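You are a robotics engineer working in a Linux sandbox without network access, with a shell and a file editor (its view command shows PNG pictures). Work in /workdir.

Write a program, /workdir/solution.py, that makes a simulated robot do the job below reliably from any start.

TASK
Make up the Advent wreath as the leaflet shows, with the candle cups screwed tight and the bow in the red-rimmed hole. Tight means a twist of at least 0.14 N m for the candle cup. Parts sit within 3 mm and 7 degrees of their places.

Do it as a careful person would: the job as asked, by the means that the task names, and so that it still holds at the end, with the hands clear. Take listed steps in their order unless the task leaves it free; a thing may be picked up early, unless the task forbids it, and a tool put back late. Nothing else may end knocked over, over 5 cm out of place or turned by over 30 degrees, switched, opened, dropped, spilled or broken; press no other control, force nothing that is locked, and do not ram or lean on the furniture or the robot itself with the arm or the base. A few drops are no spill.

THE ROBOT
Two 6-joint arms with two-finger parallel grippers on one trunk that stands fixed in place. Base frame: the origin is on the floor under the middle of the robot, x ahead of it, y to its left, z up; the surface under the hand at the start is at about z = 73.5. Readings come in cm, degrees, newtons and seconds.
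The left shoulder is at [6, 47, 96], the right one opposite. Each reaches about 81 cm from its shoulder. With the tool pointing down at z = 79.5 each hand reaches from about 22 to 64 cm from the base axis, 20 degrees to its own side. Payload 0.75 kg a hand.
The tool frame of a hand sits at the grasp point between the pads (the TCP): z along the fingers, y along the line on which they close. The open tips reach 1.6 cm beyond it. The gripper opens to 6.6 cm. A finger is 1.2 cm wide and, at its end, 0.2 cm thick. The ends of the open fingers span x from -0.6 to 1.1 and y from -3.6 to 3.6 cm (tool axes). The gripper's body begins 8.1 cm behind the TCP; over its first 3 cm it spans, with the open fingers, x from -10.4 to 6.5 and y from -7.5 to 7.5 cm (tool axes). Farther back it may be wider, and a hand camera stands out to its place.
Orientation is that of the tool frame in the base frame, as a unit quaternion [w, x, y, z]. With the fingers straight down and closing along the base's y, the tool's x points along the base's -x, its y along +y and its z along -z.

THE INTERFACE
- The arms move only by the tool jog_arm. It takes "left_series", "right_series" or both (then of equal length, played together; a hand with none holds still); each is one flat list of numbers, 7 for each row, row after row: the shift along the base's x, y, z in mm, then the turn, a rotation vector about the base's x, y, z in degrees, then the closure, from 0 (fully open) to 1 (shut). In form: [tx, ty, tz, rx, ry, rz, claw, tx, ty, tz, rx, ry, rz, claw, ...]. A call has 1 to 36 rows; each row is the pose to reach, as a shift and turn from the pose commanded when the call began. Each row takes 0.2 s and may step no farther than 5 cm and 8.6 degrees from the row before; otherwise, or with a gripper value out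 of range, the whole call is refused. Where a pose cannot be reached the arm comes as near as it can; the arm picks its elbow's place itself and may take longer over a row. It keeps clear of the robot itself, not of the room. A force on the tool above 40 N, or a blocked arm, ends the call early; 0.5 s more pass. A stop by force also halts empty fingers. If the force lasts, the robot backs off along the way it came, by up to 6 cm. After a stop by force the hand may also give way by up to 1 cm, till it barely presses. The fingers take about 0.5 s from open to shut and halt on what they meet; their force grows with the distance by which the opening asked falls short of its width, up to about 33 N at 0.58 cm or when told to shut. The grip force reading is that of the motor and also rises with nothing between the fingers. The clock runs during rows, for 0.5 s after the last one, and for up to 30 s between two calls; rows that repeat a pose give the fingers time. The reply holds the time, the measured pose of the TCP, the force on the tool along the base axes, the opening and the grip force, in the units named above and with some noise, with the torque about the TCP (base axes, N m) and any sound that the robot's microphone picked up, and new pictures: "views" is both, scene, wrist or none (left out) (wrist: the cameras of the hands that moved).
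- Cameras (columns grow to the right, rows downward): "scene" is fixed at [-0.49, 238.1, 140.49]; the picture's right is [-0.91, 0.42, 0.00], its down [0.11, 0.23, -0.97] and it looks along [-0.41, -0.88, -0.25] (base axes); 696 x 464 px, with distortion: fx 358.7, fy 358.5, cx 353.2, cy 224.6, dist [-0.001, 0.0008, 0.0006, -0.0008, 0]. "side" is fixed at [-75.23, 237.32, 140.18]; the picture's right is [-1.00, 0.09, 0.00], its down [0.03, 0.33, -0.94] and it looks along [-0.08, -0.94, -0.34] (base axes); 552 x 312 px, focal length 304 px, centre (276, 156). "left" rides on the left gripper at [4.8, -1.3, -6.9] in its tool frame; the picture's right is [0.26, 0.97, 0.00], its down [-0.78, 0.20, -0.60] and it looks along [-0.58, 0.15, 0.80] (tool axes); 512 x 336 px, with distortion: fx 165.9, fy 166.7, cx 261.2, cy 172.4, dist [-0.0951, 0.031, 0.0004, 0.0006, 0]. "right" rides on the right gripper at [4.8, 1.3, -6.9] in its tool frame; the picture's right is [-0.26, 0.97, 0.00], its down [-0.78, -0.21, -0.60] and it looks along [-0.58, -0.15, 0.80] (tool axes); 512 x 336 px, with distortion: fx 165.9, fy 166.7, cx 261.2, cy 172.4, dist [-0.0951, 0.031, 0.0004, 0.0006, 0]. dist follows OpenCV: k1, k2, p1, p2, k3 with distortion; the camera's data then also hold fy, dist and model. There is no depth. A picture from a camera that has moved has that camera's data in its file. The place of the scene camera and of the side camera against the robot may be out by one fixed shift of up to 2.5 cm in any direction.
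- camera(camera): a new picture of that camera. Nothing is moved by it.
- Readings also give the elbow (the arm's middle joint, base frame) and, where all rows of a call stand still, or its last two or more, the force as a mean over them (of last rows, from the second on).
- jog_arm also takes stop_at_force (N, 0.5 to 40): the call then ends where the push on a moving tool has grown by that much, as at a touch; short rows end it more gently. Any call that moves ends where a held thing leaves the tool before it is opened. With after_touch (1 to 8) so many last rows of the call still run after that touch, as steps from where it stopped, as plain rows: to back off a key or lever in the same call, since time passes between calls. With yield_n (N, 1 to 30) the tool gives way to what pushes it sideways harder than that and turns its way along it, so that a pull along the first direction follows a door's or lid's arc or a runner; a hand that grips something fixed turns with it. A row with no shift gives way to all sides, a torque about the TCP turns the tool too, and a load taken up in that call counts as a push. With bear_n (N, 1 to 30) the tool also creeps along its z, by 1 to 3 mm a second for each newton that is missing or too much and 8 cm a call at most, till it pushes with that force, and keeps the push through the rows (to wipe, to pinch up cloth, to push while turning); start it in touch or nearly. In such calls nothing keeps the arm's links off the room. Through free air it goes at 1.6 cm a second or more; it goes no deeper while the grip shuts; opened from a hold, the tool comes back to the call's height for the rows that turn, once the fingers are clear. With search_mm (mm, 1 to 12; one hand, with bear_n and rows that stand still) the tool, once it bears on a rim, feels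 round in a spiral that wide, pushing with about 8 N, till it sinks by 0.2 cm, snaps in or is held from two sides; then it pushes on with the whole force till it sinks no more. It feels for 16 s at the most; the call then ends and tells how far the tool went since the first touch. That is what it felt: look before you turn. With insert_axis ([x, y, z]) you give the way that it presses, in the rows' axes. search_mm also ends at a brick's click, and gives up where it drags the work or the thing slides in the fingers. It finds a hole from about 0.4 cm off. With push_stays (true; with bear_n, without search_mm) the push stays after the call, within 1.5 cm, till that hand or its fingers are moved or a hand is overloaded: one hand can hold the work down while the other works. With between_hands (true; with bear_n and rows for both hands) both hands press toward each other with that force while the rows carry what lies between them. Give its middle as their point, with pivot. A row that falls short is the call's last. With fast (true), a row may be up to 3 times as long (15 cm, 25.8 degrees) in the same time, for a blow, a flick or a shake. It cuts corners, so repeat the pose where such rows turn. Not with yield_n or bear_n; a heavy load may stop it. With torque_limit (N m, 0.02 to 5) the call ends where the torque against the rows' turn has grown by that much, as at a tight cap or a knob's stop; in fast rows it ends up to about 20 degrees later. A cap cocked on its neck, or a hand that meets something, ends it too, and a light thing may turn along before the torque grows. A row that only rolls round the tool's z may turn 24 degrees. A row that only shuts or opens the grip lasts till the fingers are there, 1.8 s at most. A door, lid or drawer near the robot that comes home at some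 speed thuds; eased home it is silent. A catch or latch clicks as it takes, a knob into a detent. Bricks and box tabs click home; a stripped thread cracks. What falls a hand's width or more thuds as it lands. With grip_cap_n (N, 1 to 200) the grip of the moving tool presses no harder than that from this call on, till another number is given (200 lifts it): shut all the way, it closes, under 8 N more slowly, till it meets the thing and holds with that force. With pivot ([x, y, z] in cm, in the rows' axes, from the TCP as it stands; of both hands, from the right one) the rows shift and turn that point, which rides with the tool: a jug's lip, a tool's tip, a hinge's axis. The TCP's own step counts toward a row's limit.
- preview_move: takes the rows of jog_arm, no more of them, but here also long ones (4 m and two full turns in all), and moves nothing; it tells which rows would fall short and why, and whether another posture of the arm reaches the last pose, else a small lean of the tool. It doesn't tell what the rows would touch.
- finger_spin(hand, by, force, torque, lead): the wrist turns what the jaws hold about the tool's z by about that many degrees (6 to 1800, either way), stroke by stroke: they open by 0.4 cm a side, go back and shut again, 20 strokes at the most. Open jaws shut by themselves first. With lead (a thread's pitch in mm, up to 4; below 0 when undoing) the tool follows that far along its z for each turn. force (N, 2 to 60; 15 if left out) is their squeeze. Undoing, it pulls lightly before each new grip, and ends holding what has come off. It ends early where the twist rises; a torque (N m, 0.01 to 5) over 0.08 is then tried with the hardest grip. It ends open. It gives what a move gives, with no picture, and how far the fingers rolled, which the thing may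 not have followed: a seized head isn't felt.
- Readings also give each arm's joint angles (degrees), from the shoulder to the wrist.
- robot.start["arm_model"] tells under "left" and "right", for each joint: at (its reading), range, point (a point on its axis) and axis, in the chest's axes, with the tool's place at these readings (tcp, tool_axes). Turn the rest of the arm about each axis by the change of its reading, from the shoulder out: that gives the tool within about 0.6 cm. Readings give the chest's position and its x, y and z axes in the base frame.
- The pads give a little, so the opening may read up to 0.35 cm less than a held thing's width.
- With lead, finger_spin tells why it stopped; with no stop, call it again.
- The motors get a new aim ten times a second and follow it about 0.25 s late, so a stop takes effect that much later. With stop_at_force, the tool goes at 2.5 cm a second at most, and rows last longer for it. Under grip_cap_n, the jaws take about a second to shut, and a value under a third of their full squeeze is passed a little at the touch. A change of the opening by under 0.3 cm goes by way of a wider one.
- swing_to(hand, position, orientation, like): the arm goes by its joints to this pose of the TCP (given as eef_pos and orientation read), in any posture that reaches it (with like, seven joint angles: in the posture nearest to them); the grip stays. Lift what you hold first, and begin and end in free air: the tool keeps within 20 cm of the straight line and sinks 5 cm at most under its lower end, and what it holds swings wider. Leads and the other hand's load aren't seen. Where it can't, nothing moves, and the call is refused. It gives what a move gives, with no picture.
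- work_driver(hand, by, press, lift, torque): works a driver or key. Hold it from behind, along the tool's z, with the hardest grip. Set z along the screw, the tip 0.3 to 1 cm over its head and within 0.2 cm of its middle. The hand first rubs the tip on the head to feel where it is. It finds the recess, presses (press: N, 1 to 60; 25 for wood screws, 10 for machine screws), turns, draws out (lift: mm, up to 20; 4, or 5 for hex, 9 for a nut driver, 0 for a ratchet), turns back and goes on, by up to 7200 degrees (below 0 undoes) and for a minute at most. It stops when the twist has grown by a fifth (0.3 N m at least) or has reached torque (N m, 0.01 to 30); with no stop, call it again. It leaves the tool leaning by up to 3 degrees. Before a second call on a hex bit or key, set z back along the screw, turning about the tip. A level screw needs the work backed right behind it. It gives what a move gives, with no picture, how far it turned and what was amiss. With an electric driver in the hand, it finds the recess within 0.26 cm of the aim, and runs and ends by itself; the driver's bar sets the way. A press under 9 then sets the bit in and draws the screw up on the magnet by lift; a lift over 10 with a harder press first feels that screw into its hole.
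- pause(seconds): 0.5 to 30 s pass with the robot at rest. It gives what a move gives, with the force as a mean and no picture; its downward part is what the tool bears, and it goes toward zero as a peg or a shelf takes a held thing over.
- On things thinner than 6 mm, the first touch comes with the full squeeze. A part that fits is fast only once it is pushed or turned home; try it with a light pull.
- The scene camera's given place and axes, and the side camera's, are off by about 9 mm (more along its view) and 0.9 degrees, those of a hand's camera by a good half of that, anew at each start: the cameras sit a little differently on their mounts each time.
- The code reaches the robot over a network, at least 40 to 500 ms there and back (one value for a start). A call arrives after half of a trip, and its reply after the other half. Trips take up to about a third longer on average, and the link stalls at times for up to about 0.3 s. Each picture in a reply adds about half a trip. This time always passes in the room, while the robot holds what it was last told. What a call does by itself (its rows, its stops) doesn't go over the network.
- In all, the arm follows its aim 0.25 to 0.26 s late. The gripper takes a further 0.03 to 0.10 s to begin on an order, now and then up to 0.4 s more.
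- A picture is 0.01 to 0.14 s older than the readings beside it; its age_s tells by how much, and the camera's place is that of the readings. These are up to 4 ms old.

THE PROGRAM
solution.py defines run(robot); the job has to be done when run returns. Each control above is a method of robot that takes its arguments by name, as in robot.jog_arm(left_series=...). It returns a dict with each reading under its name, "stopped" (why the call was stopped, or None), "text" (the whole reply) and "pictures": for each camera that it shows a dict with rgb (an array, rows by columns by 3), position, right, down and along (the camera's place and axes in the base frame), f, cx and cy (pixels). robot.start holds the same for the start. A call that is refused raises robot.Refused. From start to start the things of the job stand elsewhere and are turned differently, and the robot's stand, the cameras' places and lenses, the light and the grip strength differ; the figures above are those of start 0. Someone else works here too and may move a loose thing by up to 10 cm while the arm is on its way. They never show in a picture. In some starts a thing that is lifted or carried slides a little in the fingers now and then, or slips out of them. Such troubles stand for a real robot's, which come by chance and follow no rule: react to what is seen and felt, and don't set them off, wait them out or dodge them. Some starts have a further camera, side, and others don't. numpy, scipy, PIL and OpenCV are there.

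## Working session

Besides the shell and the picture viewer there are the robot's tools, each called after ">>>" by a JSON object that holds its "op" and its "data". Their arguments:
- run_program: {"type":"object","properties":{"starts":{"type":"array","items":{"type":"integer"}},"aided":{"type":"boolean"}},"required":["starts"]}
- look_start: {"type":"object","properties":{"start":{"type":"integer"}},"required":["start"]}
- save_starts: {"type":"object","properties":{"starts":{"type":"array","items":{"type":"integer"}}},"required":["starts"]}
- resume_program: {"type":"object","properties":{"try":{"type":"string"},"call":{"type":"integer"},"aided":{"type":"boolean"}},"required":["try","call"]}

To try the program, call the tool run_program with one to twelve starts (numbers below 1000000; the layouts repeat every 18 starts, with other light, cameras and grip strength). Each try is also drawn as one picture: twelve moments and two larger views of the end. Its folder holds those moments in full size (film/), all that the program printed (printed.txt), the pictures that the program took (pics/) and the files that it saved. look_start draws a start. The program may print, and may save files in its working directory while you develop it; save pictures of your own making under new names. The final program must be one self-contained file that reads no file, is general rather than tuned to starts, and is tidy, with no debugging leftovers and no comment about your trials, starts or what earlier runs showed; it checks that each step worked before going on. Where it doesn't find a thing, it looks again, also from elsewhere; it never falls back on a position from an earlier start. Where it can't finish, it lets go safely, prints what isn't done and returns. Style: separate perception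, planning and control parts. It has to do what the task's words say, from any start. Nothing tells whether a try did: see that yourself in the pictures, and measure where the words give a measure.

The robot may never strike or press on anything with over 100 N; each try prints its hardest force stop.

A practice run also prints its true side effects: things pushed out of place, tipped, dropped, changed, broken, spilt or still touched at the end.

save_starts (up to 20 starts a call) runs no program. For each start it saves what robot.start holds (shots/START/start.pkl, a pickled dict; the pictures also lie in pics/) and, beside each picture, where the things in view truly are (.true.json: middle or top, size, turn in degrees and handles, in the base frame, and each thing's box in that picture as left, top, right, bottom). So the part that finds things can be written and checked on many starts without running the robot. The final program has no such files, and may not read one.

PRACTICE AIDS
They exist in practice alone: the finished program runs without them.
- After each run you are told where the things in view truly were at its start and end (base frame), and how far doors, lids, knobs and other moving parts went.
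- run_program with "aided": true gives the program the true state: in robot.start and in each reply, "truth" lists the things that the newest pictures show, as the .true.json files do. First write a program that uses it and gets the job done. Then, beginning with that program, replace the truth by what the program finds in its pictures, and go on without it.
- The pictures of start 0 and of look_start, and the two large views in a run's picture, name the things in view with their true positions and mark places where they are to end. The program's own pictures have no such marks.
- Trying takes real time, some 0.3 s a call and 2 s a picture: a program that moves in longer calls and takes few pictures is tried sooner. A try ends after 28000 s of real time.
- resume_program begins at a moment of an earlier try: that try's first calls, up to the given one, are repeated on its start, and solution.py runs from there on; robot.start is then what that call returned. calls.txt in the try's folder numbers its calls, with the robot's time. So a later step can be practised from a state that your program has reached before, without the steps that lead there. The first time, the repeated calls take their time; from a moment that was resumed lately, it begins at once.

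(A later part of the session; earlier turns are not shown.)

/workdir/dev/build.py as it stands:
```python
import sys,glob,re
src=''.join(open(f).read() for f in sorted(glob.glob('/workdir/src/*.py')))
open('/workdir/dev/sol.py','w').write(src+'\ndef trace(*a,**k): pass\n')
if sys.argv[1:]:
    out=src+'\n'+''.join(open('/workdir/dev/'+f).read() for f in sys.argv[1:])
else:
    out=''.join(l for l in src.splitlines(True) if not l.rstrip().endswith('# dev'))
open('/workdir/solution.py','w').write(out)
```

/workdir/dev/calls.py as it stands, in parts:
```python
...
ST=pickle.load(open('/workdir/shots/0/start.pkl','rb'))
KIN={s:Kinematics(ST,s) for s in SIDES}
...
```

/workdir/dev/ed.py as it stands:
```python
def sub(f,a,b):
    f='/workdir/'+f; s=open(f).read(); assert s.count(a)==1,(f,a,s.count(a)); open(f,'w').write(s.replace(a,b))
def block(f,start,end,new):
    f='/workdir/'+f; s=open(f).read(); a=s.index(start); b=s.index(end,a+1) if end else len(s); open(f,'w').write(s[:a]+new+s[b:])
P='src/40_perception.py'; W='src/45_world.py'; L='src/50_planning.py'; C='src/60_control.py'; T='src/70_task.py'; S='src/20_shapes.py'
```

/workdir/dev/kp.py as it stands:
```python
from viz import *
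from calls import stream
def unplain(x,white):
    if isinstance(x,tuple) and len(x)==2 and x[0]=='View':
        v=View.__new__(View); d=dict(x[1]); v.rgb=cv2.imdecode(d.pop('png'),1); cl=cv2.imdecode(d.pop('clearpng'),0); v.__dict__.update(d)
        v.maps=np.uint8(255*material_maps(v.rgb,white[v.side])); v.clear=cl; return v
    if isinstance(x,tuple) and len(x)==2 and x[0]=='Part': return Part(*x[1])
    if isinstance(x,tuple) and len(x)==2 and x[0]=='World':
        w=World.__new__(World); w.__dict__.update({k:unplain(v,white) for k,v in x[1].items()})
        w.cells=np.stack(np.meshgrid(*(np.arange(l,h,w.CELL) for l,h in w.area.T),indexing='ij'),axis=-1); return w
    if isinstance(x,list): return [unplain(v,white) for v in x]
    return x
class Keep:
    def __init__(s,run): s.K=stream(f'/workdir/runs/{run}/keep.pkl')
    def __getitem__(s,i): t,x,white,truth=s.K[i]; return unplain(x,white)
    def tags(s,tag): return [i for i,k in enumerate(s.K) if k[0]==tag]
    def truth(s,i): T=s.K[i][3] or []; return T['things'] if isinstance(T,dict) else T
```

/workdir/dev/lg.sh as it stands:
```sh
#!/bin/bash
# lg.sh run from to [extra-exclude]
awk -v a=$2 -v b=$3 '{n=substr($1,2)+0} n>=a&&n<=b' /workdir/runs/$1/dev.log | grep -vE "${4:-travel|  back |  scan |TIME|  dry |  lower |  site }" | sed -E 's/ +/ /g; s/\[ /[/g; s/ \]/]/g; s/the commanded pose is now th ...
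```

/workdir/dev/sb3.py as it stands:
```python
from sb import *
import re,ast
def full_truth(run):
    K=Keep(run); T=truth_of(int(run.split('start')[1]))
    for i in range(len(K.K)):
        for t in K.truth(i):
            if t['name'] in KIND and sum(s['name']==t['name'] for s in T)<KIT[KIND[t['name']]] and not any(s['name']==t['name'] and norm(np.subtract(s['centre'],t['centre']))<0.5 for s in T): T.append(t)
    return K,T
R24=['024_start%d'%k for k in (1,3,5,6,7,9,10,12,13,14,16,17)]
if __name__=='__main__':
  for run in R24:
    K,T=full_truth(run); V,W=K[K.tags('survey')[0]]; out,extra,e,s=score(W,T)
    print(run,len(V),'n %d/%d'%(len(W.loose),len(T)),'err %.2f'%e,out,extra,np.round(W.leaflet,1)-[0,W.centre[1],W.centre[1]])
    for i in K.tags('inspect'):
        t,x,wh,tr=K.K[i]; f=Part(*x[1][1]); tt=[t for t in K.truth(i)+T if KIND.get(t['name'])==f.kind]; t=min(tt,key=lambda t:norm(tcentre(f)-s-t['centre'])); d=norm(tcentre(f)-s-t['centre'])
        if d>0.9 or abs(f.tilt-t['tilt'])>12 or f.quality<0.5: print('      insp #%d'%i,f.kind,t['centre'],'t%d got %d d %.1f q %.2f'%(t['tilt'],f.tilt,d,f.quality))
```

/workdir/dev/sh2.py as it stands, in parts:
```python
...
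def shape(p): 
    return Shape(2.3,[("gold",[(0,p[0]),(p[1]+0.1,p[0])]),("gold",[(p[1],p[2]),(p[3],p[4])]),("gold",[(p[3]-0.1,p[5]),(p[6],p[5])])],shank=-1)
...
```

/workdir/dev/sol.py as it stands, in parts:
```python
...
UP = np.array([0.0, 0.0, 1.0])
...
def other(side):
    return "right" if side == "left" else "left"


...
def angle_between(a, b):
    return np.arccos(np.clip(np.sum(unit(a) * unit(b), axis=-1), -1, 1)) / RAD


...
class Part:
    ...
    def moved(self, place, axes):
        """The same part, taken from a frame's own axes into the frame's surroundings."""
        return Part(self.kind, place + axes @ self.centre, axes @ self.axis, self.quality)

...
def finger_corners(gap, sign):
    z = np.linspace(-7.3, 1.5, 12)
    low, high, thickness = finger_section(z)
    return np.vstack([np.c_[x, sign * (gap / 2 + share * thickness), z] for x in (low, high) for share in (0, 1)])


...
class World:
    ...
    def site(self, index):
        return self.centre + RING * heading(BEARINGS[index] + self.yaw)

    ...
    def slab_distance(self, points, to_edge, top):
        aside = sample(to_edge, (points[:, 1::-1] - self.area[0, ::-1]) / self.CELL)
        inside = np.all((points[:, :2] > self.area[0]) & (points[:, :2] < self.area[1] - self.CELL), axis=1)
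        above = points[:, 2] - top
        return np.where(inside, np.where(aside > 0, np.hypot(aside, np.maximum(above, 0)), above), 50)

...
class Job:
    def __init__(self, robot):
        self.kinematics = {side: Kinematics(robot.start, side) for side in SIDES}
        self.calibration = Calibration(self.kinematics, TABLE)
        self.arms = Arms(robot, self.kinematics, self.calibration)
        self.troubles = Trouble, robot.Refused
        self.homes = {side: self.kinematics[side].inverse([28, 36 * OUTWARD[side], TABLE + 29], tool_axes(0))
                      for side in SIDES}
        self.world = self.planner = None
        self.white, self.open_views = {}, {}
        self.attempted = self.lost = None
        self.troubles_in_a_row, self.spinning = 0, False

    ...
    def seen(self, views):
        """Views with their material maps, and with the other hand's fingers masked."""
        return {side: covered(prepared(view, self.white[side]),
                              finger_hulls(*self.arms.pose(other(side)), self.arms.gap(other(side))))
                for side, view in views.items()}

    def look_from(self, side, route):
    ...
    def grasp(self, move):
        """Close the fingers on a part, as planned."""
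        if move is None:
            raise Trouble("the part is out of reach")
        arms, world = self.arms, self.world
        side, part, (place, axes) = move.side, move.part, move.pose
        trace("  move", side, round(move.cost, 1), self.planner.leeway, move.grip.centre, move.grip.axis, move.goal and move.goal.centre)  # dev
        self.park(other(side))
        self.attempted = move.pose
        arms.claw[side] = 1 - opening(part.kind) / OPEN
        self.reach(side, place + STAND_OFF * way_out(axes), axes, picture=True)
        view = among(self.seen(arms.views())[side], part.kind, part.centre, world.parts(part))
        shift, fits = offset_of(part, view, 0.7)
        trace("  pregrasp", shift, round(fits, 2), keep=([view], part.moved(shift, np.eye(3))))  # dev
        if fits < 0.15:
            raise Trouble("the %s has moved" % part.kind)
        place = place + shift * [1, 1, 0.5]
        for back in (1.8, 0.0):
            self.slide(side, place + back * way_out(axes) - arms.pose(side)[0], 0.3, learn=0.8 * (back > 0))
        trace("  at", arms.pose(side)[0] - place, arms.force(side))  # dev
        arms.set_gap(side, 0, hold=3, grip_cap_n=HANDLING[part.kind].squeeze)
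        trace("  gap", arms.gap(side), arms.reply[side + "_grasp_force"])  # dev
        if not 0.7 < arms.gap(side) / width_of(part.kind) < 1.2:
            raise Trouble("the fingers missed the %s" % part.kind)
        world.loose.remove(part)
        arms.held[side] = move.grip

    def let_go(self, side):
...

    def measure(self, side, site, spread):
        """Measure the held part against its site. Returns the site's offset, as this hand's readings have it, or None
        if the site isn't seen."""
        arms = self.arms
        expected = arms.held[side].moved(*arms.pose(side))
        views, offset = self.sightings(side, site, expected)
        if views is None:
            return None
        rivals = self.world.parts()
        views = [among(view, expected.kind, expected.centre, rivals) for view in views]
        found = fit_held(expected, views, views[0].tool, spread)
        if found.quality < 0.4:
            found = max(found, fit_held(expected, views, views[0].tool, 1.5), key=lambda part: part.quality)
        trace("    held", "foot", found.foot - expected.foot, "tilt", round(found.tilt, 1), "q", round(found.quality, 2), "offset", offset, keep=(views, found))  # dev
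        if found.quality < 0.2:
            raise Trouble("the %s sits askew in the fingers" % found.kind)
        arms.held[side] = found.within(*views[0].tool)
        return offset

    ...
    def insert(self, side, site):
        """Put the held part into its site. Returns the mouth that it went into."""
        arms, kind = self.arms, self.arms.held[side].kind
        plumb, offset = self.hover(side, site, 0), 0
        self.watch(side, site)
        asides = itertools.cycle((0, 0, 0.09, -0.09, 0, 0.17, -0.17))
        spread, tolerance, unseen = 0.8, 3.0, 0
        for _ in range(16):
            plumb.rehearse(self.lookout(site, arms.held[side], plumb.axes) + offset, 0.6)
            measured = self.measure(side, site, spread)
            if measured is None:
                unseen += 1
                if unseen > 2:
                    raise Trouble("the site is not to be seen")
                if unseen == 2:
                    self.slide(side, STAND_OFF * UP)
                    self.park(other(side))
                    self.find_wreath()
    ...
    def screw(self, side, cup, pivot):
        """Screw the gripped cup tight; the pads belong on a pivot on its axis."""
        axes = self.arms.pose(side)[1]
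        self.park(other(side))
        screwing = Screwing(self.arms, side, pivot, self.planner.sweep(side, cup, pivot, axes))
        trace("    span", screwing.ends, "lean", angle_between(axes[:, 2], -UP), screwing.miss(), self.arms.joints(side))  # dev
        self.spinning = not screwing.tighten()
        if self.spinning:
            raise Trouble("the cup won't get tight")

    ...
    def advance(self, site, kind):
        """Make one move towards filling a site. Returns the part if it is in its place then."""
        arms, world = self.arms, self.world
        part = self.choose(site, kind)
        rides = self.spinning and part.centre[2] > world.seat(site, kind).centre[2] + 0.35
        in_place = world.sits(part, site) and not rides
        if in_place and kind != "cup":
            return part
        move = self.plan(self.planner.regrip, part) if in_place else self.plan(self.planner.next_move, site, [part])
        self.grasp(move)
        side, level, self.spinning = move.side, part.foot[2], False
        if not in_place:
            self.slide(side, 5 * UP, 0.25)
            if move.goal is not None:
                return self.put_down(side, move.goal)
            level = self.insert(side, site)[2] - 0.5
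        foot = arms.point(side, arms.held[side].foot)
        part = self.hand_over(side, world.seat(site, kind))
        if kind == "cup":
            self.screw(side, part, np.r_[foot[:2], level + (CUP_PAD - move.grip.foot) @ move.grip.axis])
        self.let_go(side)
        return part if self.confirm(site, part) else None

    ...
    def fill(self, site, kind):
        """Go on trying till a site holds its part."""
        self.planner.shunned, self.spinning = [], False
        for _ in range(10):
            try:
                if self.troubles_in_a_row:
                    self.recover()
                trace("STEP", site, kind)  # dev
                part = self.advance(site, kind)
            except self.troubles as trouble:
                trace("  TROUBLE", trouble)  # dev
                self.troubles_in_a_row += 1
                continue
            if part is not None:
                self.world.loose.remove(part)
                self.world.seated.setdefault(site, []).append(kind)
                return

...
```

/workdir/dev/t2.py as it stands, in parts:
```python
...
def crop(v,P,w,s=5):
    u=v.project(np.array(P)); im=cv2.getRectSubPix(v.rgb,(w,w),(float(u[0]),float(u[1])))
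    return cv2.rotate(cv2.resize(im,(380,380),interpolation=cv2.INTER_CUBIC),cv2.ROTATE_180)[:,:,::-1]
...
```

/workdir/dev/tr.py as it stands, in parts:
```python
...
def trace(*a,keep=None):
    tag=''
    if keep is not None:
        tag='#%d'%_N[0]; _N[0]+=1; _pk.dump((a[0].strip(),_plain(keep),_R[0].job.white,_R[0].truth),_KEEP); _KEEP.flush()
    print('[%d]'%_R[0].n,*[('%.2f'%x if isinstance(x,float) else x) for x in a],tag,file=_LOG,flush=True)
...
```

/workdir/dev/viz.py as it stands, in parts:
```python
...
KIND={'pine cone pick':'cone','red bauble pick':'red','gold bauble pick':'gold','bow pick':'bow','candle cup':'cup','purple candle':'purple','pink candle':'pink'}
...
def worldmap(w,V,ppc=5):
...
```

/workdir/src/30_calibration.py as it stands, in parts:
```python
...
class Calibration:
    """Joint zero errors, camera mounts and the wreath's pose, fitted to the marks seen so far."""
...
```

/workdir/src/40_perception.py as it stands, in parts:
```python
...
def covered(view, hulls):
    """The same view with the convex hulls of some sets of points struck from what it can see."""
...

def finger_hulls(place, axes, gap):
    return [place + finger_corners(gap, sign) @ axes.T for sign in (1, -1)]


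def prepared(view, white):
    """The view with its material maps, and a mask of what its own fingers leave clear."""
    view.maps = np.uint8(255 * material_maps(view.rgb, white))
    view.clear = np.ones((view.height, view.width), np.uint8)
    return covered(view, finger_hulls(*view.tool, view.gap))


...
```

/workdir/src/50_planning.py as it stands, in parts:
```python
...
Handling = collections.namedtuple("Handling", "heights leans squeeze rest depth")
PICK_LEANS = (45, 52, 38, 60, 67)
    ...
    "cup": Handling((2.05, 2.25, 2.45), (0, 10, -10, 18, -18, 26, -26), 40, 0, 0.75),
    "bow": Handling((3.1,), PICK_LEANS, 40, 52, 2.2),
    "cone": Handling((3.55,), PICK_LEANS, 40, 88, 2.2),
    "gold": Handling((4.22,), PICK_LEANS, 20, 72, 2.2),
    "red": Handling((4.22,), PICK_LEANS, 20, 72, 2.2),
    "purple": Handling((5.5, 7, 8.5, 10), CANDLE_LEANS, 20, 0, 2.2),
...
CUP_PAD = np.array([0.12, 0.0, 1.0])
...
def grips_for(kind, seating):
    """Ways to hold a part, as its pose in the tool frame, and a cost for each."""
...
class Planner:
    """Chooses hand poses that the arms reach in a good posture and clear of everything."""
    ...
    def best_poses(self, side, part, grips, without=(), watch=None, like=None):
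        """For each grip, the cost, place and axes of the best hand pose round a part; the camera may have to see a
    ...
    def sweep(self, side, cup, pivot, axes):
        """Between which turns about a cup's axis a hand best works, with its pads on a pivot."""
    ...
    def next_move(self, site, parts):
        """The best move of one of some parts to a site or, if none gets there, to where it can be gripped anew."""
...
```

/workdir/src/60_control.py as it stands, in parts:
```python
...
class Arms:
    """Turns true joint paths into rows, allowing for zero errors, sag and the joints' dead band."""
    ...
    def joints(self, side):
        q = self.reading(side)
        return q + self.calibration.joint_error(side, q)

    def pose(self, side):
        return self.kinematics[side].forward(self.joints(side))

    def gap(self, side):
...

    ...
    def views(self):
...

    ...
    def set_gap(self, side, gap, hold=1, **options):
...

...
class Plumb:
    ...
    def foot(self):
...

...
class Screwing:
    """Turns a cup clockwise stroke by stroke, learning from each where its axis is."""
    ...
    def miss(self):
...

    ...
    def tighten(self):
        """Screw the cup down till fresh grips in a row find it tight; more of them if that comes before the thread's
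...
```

```bash
cd /workdir/dev; export OMP_NUM_THREADS=1; python3 - <<'EOF'
from ed import *
sub(T,'''        return {side: covered(prepared(view, self.white[side]),
                              finger_hulls(*self.arms.pose(other(side)), self.arms.gap(other(side))))
                for side, view in views.items()}
''','''        for side, view in views.items():
            (place, axes), holds = self.arms.pose(other(side)), self.arms.held[other(side)] is not None
            signs = [sign for sign in (1, -1) if not holds or sign * (view.place - place) @ axes[:, 1] > -1]
            views[side] = covered(prepared(view, self.white[side]),
                                  finger_hulls(place, axes, self.arms.gap(other(side)), signs))
        return views
''')
sub(T,'''"""Views with their material maps, and with the other hand's fingers masked."""''','''"""Views with their material maps, and with the other hand's fingers masked unless behind what it holds."""''')
sub(P,'''def finger_hulls(place, axes, gap):
    return [place + finger_corners(gap, sign) @ axes.T for sign in (1, -1)]''','''def finger_hulls(place, axes, gap, signs=(1, -1)):
    return [place + finger_corners(gap, sign) @ axes.T for sign in signs]''')
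sub(T,'''    def measure(self, side, site, spread):
        """Measure the held part against its site. Returns the site's offset, as this hand's readings have it, or None
        if the site isn't seen."""
        arms = self.arms
        expected = arms.held[side].moved(*arms.pose(side))
''','''    def measure(self, side, site, likely, spread):
        """Measure the held part, from a likely pose in the hand, against its site. Returns the site's offset, as this
        hand's readings have it, or None if the site isn't seen."""
        arms = self.arms
        expected = likely.moved(*arms.pose(side))
''')
sub(T,'''        arms, kind = self.arms, self.arms.held[side].kind
        plumb, offset''','''        arms, grip, kind = self.arms, self.arms.held[side], self.arms.held[side].kind
        plumb, offset''')
sub(T,'self.measure(side, site, spread)','self.measure(side, site, grip if kind == "cup" else arms.held[side], spread)')
sub(T,'''        screwing = Screwing(self.arms, side, pivot, self.planner.sweep(side, cup, pivot, axes))
        trace("    span", screwing.ends, "lean", angle_between(axes[:, 2], -UP), screwing.miss(), self.arms.joints(side))  # dev
        self.spinning = not screwing.tighten()
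''','''        screwing = Screwing(self.arms, side, pivot, self.planner.sweep(side, cup, pivot, axes), self.turned)
        trace("    span", screwing.ends, "lean", angle_between(axes[:, 2], -UP), screwing.miss(), self.arms.joints(side))  # dev
        try:
            self.spinning = not screwing.tighten()
        finally:
            self.turned = screwing.turned
''')
sub(T,'self.troubles_in_a_row, self.spinning = 0, False','self.troubles_in_a_row, self.spinning, self.turned = 0, False, 0.0')
sub(T,'self.planner.shunned, self.spinning = [], False','self.planner.shunned, self.spinning, self.turned = [], False, 0.0')
sub(T,'''            level = self.insert(side, site)[2] - 0.5
''','''            self.turned = 0.0
            level = self.insert(side, site)[2] - 0.5
''')
sub(T,'''        arms.set_gap(side, 0, hold=3, grip_cap_n''','''        miss = (arms.pose(side)[0] - place) @ axes
        arms.set_gap(side, 0, hold=3, grip_cap_n''')
sub(T,'''        arms.held[side] = move.grip
''','''        arms.held[side] = move.grip.moved(-miss * [1, 0, 1], np.eye(3))
''')
sub(T,'''            self.screw(side, part, np.r_[foot[:2], level + (CUP_PAD - move.grip.foot) @ move.grip.axis])''','''            self.screw(side, part, np.r_[foot[:2], level + (CUP_PAD - move.grip.foot) @ move.grip.axis])''')
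EOF
python3 build.py tr.py
n=$(grep -n "STEP 2 cone" ../runs/025_start19/dev.log | head -1 | cut -d: -f1); sed -n "$n,$((n+140))p" ../runs/025_start19/dev.log | grep -E "inspect|move|in hand|STEP|pregrasp" | sed -E 's/ +/ /g' | cut -c1-170 | head -40;  n=$(grep -n "STEP 4 cone" ../runs/025_start22/dev.log | head -1 | cut -d: -f1); sed -n "$n,$((n+140))p" ../runs/025_start22/dev.log | grep -E "inspect|move|in hand|STEP" | sed -E 's/ +/ /g' | cut -c1-170 | head -30
```

```text
[582] STEP 2 cone 
[587] inspect cone [ 50.46 -34.21 75.72] [-0.08 -0. -0.07] 97 0.64 #79
[587] move right 8.10 0.15 [0.1 0. 0.9] [ 1. 0. -0.] [38.19 5.56 75.83] 
[588] pregrasp [0.11 0.13 0.09] 0.66 #80
[593] in hand [ 0.11 -0.03 -0.14] 1.18 0.62 #81
[603] STEP 2 cone 
[606] inspect cone [38.17 5.64 75.77] [-0.25 0.16 -0.07] 95 0.69 #82
[606] move left 6.70 0.15 [0.2 0. 0.9] [-1. 0. -0.] [41.19 9.06 75.83] 
[607] pregrasp [ 0.06 -0.07 -0.01] 0.58 #83
[612] in hand [-0.13 0.13 0.21] 8.87 0.47 #84
[623] STEP 2 cone 
[626] inspect cone [40.97 8.6 75.57] [-0.19 -0.48 -0.27] 92 0.67 #85
[626] move left 6.90 0.15 [0.1 0. 0.9] [ 1. 0. -0.] [41.19 5.56 75.83] 
[627] pregrasp [-0.02 -0.06 0.01] 0.45 #86
[632] in hand [-0.58 0.12 0.55] 5.82 0.62 #87
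[645] STEP 2 cone 
[647] inspect cone [41.14 6.92 75.91] [0.01 1.44 0.08] 117 0.77 #88
[647] move left 6.90 0.15 [0.1 0. 0.89] [0.97 0. 0.26] [38.19 5.56 75.83] 
[648] pregrasp [-0.02 0.01 -0.01] 0.55 #89
[653] in hand [-0.04 0.09 -0.18] 3.88 0.56 #90
[661] STEP 2 cone 
[663] inspect cone [37.2 5.42 76.03] [-0.87 -0.14 0.19] 116 0.72 #91
[663] move left 6.90 0.15 [0.1 0. 0.89] [0.97 0. 0.26] [41.19 9.06 75.83] 
[664] pregrasp [-0.02 -0.02 -0.02] 0.61 #92
[669] in hand [ 0.02 -0. 0.04] 2.10 0.60 #93
[678] STEP 2 cone 
[680] inspect cone [41.36 9.2 75.68] [ 0.16 0.11 -0.15] 93 0.77 #94
[680] move left 6.70 0.15 [0.1 0. 0.9] [ 1. 0. -0.] [41.19 5.56 75.83] 
[681] pregrasp [ 0. -0.06 0.01] 0.56 #95
[686] in hand [-0.09 0.07 -0.06] 3.48 0.74 #96
[696] STEP 2 cone 
[698] inspect cone [41.08 5.8 75.75] [-0.03 0.31 -0.09] 95 0.76 #97
[698] move left 4.40 0.15 [0.2 0. 0.92] [-0.92 0. -0.39] None 
[699] pregrasp [ 0.01 -0.02 -0. ] 0.72 #98
[716] STEP 7 gold 
[720] inspect gold [ 66.73 -36.79 75.9 ] [-0.09 -0.15 0.07] 56 0.83 #102
[720] move right 2.00 0.15 [0.15 0. 0.9 ] [-0.62 0. -0.79] None 
[721] pregrasp [ 0.01 -0.03 -0.01] 0.52 #103
[744] STEP 4 cone 
[747] inspect cone [ 40.17 -27.27 76.74] [0.18 0.05 0.08] 121 0.66 #87
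[747] move right 8.50 0.15 [0.19 0. 0.43] [-0.87 0. 0.5 ] [42.78 6.42 76.26] 
[754] in hand [-0.03 0.07 -0.04] 5.36 0.62 #89
[761] STEP 4 cone 
[764] inspect cone [43.87 7.62 76.38] [0.98 1.09 0.11] 118 0.80 #90
[764] move left 7.50 0.15 [0.1 0. 0.89] [0.97 0. 0.26] [39.78 6.42 76.26] 
[770] in hand [0.04 0.13 0.23] 3.05 0.70 #92
[780] STEP 4 cone 
[782] inspect cone [38.71 6.52 76.49] [-1.07 -0.02 0.23] 122 0.73 #93
[782] move left 7.10 0.15 [0.2 0. 0.89] [-0.97 0. 0.26] [42.78 9.92 76.26] 
[788] in hand [ 0.1 0.07 -0.1 ] 1.65 0.65 #95
[797] STEP 4 cone 
[799] inspect cone [42.37 10.97 76.44] [-0.45 1.03 0.18] 118 0.79 #96
[799] move left 6.80 0.15 [0.1 0. 0.9] [ 1. 0. -0.] [42.78 6.42 76.26] 
[806] in hand [-0.04 0.13 0.09] 8.46 0.58 #98
[816] STEP 4 cone 
[818] inspect cone [42.52 7.55 76.46] [-0.27 1.21 0.19] 117 0.80 #99
[818] move left 7.00 0.15 [0.1 0. 0.89] [0.97 0. 0.26] [42.78 9.92 76.26] 
[824] in hand [-0.04 0.06 0.12] 3.53 0.66 #101
[834] STEP 4 cone 
[836] inspect cone [42.64 10.88 76.37] [-0.12 0.93 0.11] 118 0.76 #102
[836] move left 7.10 0.15 [0.1 0. 0.89] [0.97 0. 0.26] [42.78 9.92 76.26] 
[842] in hand [ 0.04 0.05 -0.1 ] 5.23 0.73 #104
[851] STEP 4 cone 
[853] inspect cone [42.08 10.24 76.13] [-0.62 0.35 -0.13] 94 0.74 #105
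[853] move left 4.00 0.15 [0.2 0. 0.92] [-0.92 0. -0.39] None 
[874] STEP 2 cone 
[879] inspect cone [ 65.62 -28.75 76.53] [-0.09 -0.08 -0.01] 95 0.81 #110
[879] move right 7.80 0.15 [0.19 0. 0.88] [-0.87 0. 0.5 ] [45.65 6.5 76.26] 
```

```bash
cd /workdir/dev; export OMP_NUM_THREADS=1; python3 - <<'EOF'
from kp import *
import glob,re,collections
C=collections.defaultdict(collections.Counter)
for f in sorted(glob.glob('../runs/025_*')):
    K=Keep(f.split('/')[-1]); seen=set()
    for i in range(len(K.K)):
        for t in K.truth(i):
            key=(t['name'],round(t['centre'][0]),round(t['centre'][1]),round(t['tilt']/3))
            if key not in seen and t['name'] in KIND and t['centre'][2]<77.3: seen.add(key); C[t['name']][round(t['tilt']),t['centre'][2]]+=1
for k,v in C.items(): print(k,sorted(v.items()))
EOF
python3 - <<'EOF'
import glob,re,numpy as np
def nums(l,k=1): return np.array(re.findall(r'\[([^\]]*)\]',l)[k].split(),float)
for f in sorted(glob.glob('/workdir/runs/025_*/dev.log')):
    out=[]; pend=None
    for l in open(f):
        if 'STEP' in l: kind=l.split()[3]
        if '  inspect cone' in l:
            t=int(l.split(']')[3].split()[0])
            if pend: out.append(pend+'>%d'%t); pend=None
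            t0=t
        if '  move ' in l and kind=='cone' and 'None' not in l: a=nums(l,2); pend='%d,ln%d'%(t0,np.degrees(np.arctan2(a[0],-a[2])))
        if '  in hand' in l and pend: pend+=',d%.0f'%float(l.split(']')[2].split()[0])
        if '  lower' in l and pend: low=l.split()[2:4]
    print(f[-15:-8],*out)
EOF
```

```text
pine cone pick [((50, 75.7), 1), ((51, 75.6), 1), ((68, 75.8), 1), ((71, 75.8), 1), ((79, 75.9), 1), ((82, 75.0), 1), ((83, 75.9), 1), ((84, 75.0), 1), ((94, 75.0), 9), ((94, 75.9), 65), ((96, 75.0), 1), ((113, 76.2), 1), ((117, 76.2), 7), ((118, 75.3), 3), ((118, 76.2), 14), ((119, 76.3), 1)]
red bauble pick [((55, 75.3), 1), ((70, 74.7), 4), ((70, 75.6), 21), ((71, 74.7), 1), ((71, 75.6), 10), ((85, 75.9), 1), ((88, 75.9), 1), ((91, 76.0), 1), ((92, 76.0), 1), ((117, 76.6), 2)]
gold bauble pick [((25, 77.0), 1), ((26, 77.0), 1), ((29, 77.0), 1), ((55, 75.3), 1), ((64, 75.4), 1), ((70, 75.6), 25), ((71, 74.7), 3), ((71, 75.6), 16), ((101, 75.3), 1), ((109, 76.4), 1), ((111, 76.4), 1), ((124, 76.7), 1)]
bow pick [((0, 77.0), 8), ((47, 76.2), 3), ((47, 76.3), 1), ((48, 76.2), 2)]
candle cup [((0, 75.1), 1), ((0, 76.0), 64), ((52, 75.3), 2), ((53, 75.3), 2)]
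start18 94,ln-74,d1>95
start19 93,ln105,d4>95 97,ln90,d1>95 95,ln-90,d9>92 92,ln90,d6>117 117,ln105,d4>116 116,ln105,d2>93 93,ln90,d3>95
start20 117,ln-105,d5>99 118,ln-119>99 100,ln-105>99 99,ln105,d4>97
start21 96,ln-90,d8>95 117,ln-119,d1>95
start22 119,ln-90,d15>91 96,ln-90,d12>93 121,ln-119,d5>118 118,ln105,d3>122 122,ln-105,d2>118 118,ln90,d8>117 117,ln105,d4>118 118,ln105,d5>94 95,ln-119,d2>93
start23 118,ln-90,d11>97 97,ln90,d6>96 95,ln-90,d11>99 116,ln-105,d6>96 96,ln105,d2>98
start24 95,ln105,d2>119 119,ln-105,d2>118 118,ln-90,d1>97 119,ln105,d2>96 121,ln-90,d18>97
start25 97,ln-119,d3>95 96,ln105,d6>94
start26 95,ln-90,d11>96
start27 99,ln-90,d10>94 94,ln-90,d11>94 93,ln-105,d2>99
start28 95,ln119,d3>117 117,ln90,d5>119 119,ln-90,d11>95 97,ln-90,d9>95 123,ln-90,d14>97
start30 119,ln-90,d11>97 94,ln-90,d6>117 117,ln105,d11>119 119,ln105,d1>95 96,ln-90,d10>119 119,ln105,d2>96 96,ln-119,d4>97
```

```bash
cd /workdir/dev; export OMP_NUM_THREADS=1; python3 - <<'EOF'
from ed import *
sub(L,'PICK_LEANS, 40, 52, 2.2','PICK_LEANS, 40, 48, 2.2')
sub(L,'PICK_LEANS, 40, 88, 2.2','PICK_LEANS, 40, 93, 2.2')
sub(L,'"gold": Handling((4.22,), PICK_LEANS, 20, 72','"gold": Handling((4.22,), PICK_LEANS, 20, 71')
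sub(L,'"red": Handling((4.22,), PICK_LEANS, 20, 72','"red": Handling((4.22,), PICK_LEANS, 20, 71')
EOF
W=165 ./lg.sh 025_start20 700 900 "travel|  back |TIME|  dry |  lower |  site |swayed|    in |  at |landed|scan" | head -70
```

```text
[706] confirm [-0.09 -0.03 -0.16] 0.49 ([46.0, 11.2, 78.4], -31.0, 0) None #89
[706] STEP 2 cone 
[712] inspect cone [56.1 -30.18 75.43] [-0.09 0.17 0.08] 114 0.45 #90
[712] TROUBLE the part is out of reach 
[713] STEP 2 cone 
[715] inspect cone [56.34 -30.94 76.28] [0.23 -0.76 0.86] 118 0.58 #91
[715] move right 12.40 0.15 [0.19 0.01 0.88] [-0.84 -0.26 0.48] [40.47 3.78 75.53] 
[717] pregrasp [0.05 0.4 0.09] 0.54 #92
[720] gap 0.00 25.90 
[720] TROUBLE the fingers missed the cone 
[722] STEP 2 cone 
[725] inspect cone [56.14 -30.79 75.38] [-0.2 0.16 -0.9] 99 0.52 #93
[725] TROUBLE the part is out of reach 
[726] STEP 2 cone 
[728] inspect cone [56.13 -30.91 75.35] [-0.01 -0.12 -0.03] 96 0.62 #94
[728] TROUBLE the part is out of reach 
[729] STEP 2 cone 
[732] inspect cone [56.2 -30.82 75.23] [0.07 0.09 -0.12] 99 0.60 #95
[732] TROUBLE the part is out of reach 
[733] STEP 2 cone 
[736] inspect cone [56.15 -30.86 75.29] [-0.05 -0.04 0.05] 98 0.53 #96
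[736] TROUBLE the part is out of reach 
[737] STEP 2 cone 
[739] inspect cone [56.11 -30.91 75.38] [-0.04 -0.05 0.09] 97 0.55 #97
[739] TROUBLE the part is out of reach 
[740] STEP 2 cone 
[742] inspect cone [56.4 -31.64 76.09] [0.28 -0.74 0.71] 100 0.57 #98
[742] move right 16.60 1.00 [0.2 -0.01 0.89] [-0.93 0.26 0.25] [40.47 0.28 75.53] 
[744] pregrasp [-0.34 0.38 0.16] 0.56 #99
[747] gap 0.00 17.00 
[747] TROUBLE the fingers missed the cone 
[749] STEP 2 cone 
[751] inspect cone [57.14 -30.73 75.23] [0.74 0.91 -0.86] 99 0.69 #100
[751] move right 12.30 0.15 [0.1 0.01 0.89] [0.93 -0.26 0.25] [40.47 -3.22 75.53] 
[753] pregrasp [0.07 0.02 -0.03] 0.59 #101
[756] gap 3.00 32.90 
[758] in hand [0.11 0.04 -0.26] 4.13 0.69 #102
[768] STEP 2 cone 
[771] inspect cone [40.47 -2.99 75.28] [-0.03 0.2 -0.26] 97 0.77 #103
[771] move left 4.10 0.15 [0.2 0. 0.92] [-0.92 0. -0.39] None 
[772] pregrasp [-0.09 0. 0.01] 0.75 #104
[775] gap 2.83 32.80 
[781] held foot [0.02 0.09 0.06] tilt 2.50 q 0.83 offset [-0.06 0.34 -0.23] #106
[790] confirm [-0.18 0.31 -0.21] 0.64 ([37.1, 11.7, 78.4], -105.0, 0) None #107
[790] STEP 7 gold 
[794] inspect gold [45.94 -24.6 77.29] [-0.13 -0.87 -0.17] 0 -0.15 #108
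[794] TROUBLE the gold is no longer there 
[800] search [46.08 -23.73 77.46] 5 Counter({'gold': 1}) #109
[800] STEP 7 gold 
[802] inspect gold [34.84 -55.34 74.43] [0.17 0.13 -0.11] 69 0.80 #110
[802] move right 2.20 0.15 [0.15 0. 0.9] [-0.71 0. -0.71] None 
[803] pregrasp [-0.12 -0.01 -0.01] 0.84 #111
[806] gap 3.05 19.10 
[812] held foot [-0.25 0.1 0.16] tilt 1.80 q 0.86 offset [0.04 -0.02 -0.02] #113
[823] confirm [-0.31 0.1 -0.4] 0.48 ([52.4, -2.9, 78.1], -74.0, 0) None #114
[823] STEP 6 gold 
[849] search None 20 Counter({'gold': 1}) #115
[849] TROUBLE no gold to be found 
[850] STEP 6 gold 
[875] search None 21 Counter({'gold': 1}) #116
[875] TROUBLE no gold to be found 
[876] STEP 6 gold 
[876] END calls 876 pics 235 wall 2826 cpu 203 
```

```bash
cd /workdir/dev; export OMP_NUM_THREADS=1; cat v5.py; cat > v10.py <<'EOF'
from kp import *
import sys
K=Keep('025_start20'); V,w=K[1]; a=worldmap(w,V,6); V2,w2=K[115]; b=worldmap(w2,V2,6)
ims=[]
for i in (90,91,94,98,108):
    Vs,f,p,r=K[i]
    for v in Vs: ims.append(crop(v,p.centre,6,256,[f]))
top=np.hstack([a,b]); strip=np.vstack([np.hstack(ims[:6]),np.hstack(ims[6:]+[0*ims[0]]*2)])
cv2.imwrite('../view/s.png',np.vstack([cv2.resize(top,(1536,int(top.shape[0]*1536/top.shape[1]))),strip]))
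for i in (1,90,100,108,115): print(i,[(t['name'][:6],t['centre'],t['tilt']) for t in K.truth(i) if t['centre'][1]<-18 and 'pick' in t['name']])
print([(p.kind,p.centre,round(p.tilt),round(p.quality,2)) for p in w.loose if p.centre[1]<-18]); print(w.leaflet)
EOF
python3 v10.py
```

```text
from sb3 import *
rows=[]
for a in sys.argv[1:]:
    run,i=a.split(':'); K=Keep(run); V,f,p,riv=K[int(i)]
    ims=[]
    for v in V:
        ims+=[crop(v,p.centre,4,260),crop(v,p.centre,4,260,[f]),crop(v,p.centre,4,260,[p],m=p.shape.materials[-1])]
    rows.append(np.hstack(ims)); print(a,f.tilt,f.quality,p.tilt,p.quality,[(v.place-p.centre).round() for v in V])
cv2.imwrite('/workdir/view/s.png',np.vstack(rows))
1 [('pine c', [56.7, -30.1, 76.2], 113), ('pine c', [42.4, -50.9, 75.3], 118), ('pine c', [28.2, -28.9, 75.9], 94), ('pine c', [38.3, -53.3, 75.0], 94), ('red ba', [49.3, -24.9, 75.6], 71), ('red ba', [53.8, -55.3, 74.7], 71), ('gold b', [47.0, -23.4, 77.0], 25), ('gold b', [34.5, -55.8, 74.7], 71), ('bow pi', [37.1, -23.5, 76.2], 48)]
90 [('pine c', [56.8, -30.0, 76.2], 117), ('red ba', [51.2, -27.0, 75.6], 70), ('red ba', [53.8, -55.3, 74.7], 71), ('gold b', [48.0, -25.2, 75.6], 70), ('gold b', [34.4, -55.4, 74.7], 71)]
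100 [('pine c', [57.7, -30.6, 75.9], 94), ('red ba', [51.2, -27.0, 75.6], 70), ('red ba', [53.8, -55.3, 74.7], 71), ('gold b', [48.0, -25.2, 75.6], 70), ('gold b', [34.4, -55.4, 74.7], 71)]
108 [('red ba', [51.2, -27.0, 75.6], 70), ('red ba', [53.8, -55.3, 74.7], 71), ('gold b', [48.0, -25.2, 75.6], 70), ('gold b', [34.4, -55.4, 74.7], 71)]
115 [('red ba', [51.2, -27.0, 75.6], 70), ('red ba', [53.8, -55.3, 74.7], 71), ('gold b', [48.0, -25.2, 75.6], 70)]
[('gold', array([ 46.08, -23.73,  77.46]), 0, np.float64(0.86)), ('bow', array([ 37.2 , -23.82,  76.23]), 50, np.float64(0.76)), ('cone', array([ 37.78, -53.65,  74.35]), 94, np.float64(0.77)), ('cone', array([ 27.8 , -28.92,  75.36]), 94, np.float64(0.71)), ('cone', array([ 41.84, -51.73,  74.54]), 119, np.float64(0.66)), ('red', array([ 53.69, -54.77,  74.34]), 73, np.float64(0.65)), ('gold', array([ 35.25, -55.87,  74.41]), 71, np.float64(0.67)), ('red', array([ 47.8 , -25.63,  75.39]), 62, np.float64(0.64)), ('cone', array([ 56.19, -30.35,  75.35]), 111, np.float64(0.54))]
[np.float64(57.75), np.float64(-20.430947087861554), np.float64(20.069052912138446)]
```

View /workdir/view/s.png

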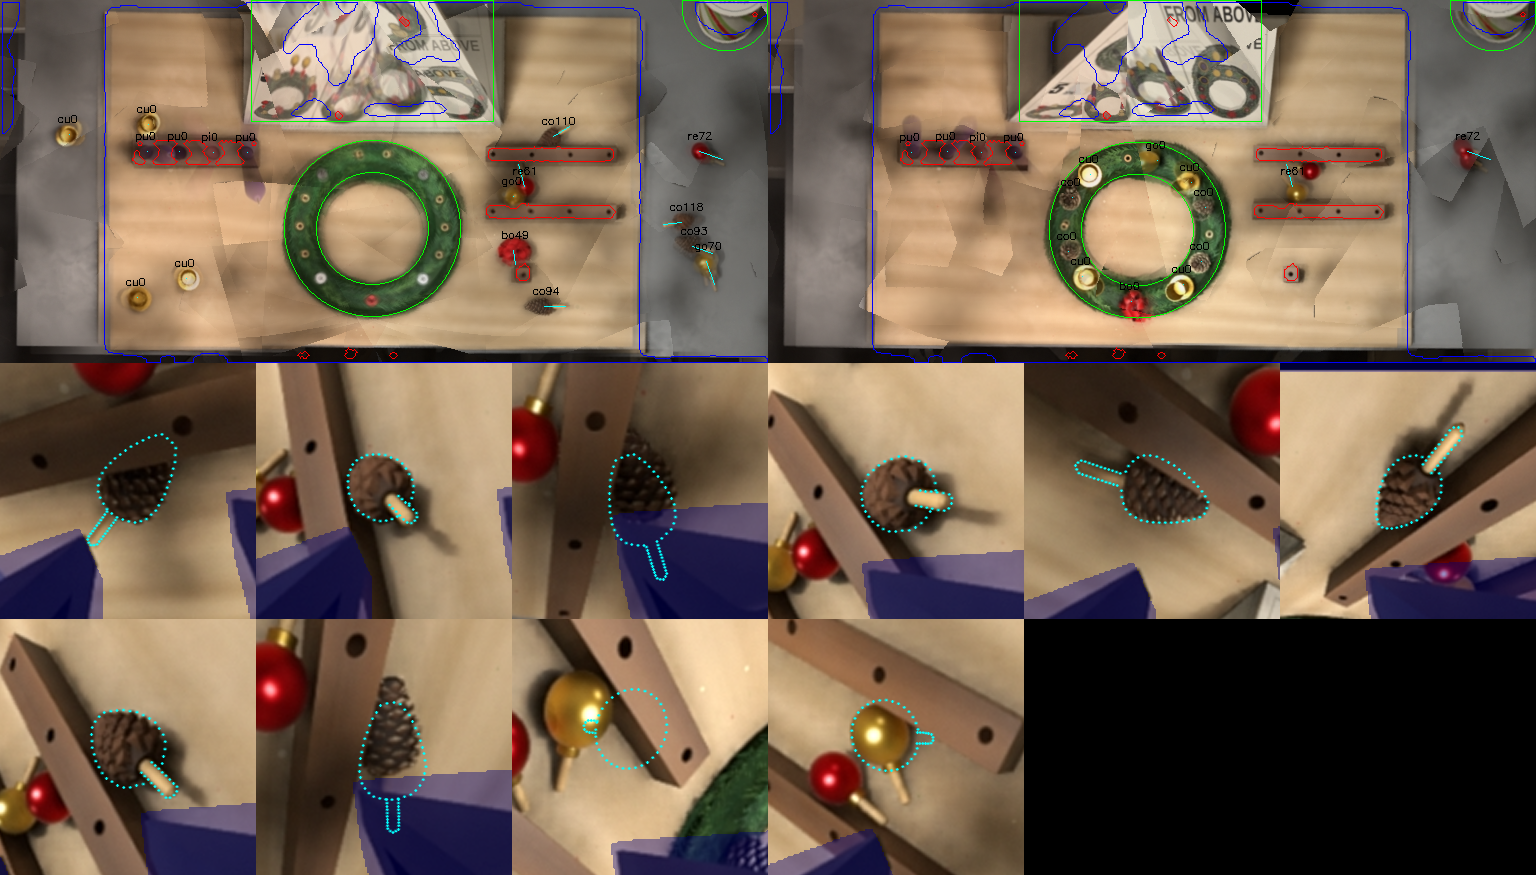

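```bash
cd /workdir/dev; export OMP_NUM_THREADS=1; python3 build.py tr.py; cat pl.py; cat > pl2.py <<'EOF'
from kp import *
from calls import *
import sys
def setup(w):
    cal=Calibration(KIN,73.5)
    class R: start=ST
    arms=Arms(R,KIN,cal); arms.views(); p=Planner(arms,w); p.alone=True; return p
if __name__=='__main__':
  K=Keep('025_start20'); V,w=K[115]
  w.seated.pop(2); w.seated.pop(7)
  for i in (90,93,94,97):
    f=K[i][1]; w.loose=[q for q in w.loose if q.kind!='cone']+[f]; p=setup(w); g,c=grips_for('cone',False)
    print(i,f.centre,f.axis,w.board,'rack dist',w.slab_distance(f.centre[None],w.to_rack,99))
    for p.leeway in (0.15,0.5,1.0,2):
        cost,pl,ax=p.best_poses('right',f,g,(f,)); m=p.next_move(2,[f]); print('  ',p.leeway,np.isfinite(cost).sum(),len(cost),cost.min(),m and m.cost)
EOF
python3 pl2.py
```

```text
"""planner feasibility on kept final worlds"""
from sb3 import *
import pickle
ST=pickle.load(open('/workdir/shots/0/start.pkl','rb'))
class R: start=ST; Refused=KeyError
def job_of(W):
    job=Job(R); job.world=W; job.planner=Planner(job.arms,W); return job
def go(run):
    K=Keep(run); W=K[K.tags('final')[0]][1]; job=job_of(W); out=[]; t0=time.time()
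    for site,kind in STEPS:
        parts=[p for p in W.loose if p.kind==kind]
        if not parts: continue
        m=job.plan(job.planner.next_move,site,parts)
        if m is None: out.append('NONE %s %s'%(kind,[(p.centre.round(1).tolist(),round(p.tilt)) for p in parts])); W.loose.remove(parts[0])
        else:
            W.loose.remove(m.part); s='%s%s%.0f'%(kind[:2],m.side[0].upper(),m.cost)+('' if job.planner.leeway<0.2 else '(lw%.1f %s)'%(job.planner.leeway,m.part.centre.round().tolist()))
            if m.goal is not None: s+='*'
            out.append(s)
        W.seated.setdefault(site,[]).append(kind)
    print(run[4:],'%ds'%(time.time()-t0),' '.join(out),flush=True)
if __name__=='__main__':
    for run in R24[int(sys.argv[1])::2]: go(run)
90 [ 56.1  -30.18  75.43] [-0.5   0.76 -0.41] 74.00380236906538 rack dist [1.77]
   0.15 0 153 inf None
   0.5 0 153 inf None
   1.0 0 153 inf None
   2 34 153 17.10048283509791 24.51980070660197
93 [ 56.14 -30.79  75.38] [-0.17  0.97 -0.15] 74.00380236906538 rack dist [1.65]
   0.15 0 153 inf None
   0.5 0 153 inf None
   1.0 0 153 inf None
   2 28 153 18.07905770741647 26.744331985815386
94 [ 56.13 -30.91  75.35] [-0.21  0.97 -0.1 ] 74.00380236906538 rack dist [1.63]
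   0.15 0 153 inf None
   0.5 0 153 inf None
   1.0 0 153 inf None
   2 23 153 18.433319108474226 27.237856750113785
97 [ 56.11 -30.91  75.38] [-0.21  0.97 -0.12] 74.00380236906538 rack dist [1.62]
   0.15 0 153 inf None
   0.5 0 153 inf None
   1.0 0 153 inf None
   2 25 153 18.095980610318332 26.85738769244734
```

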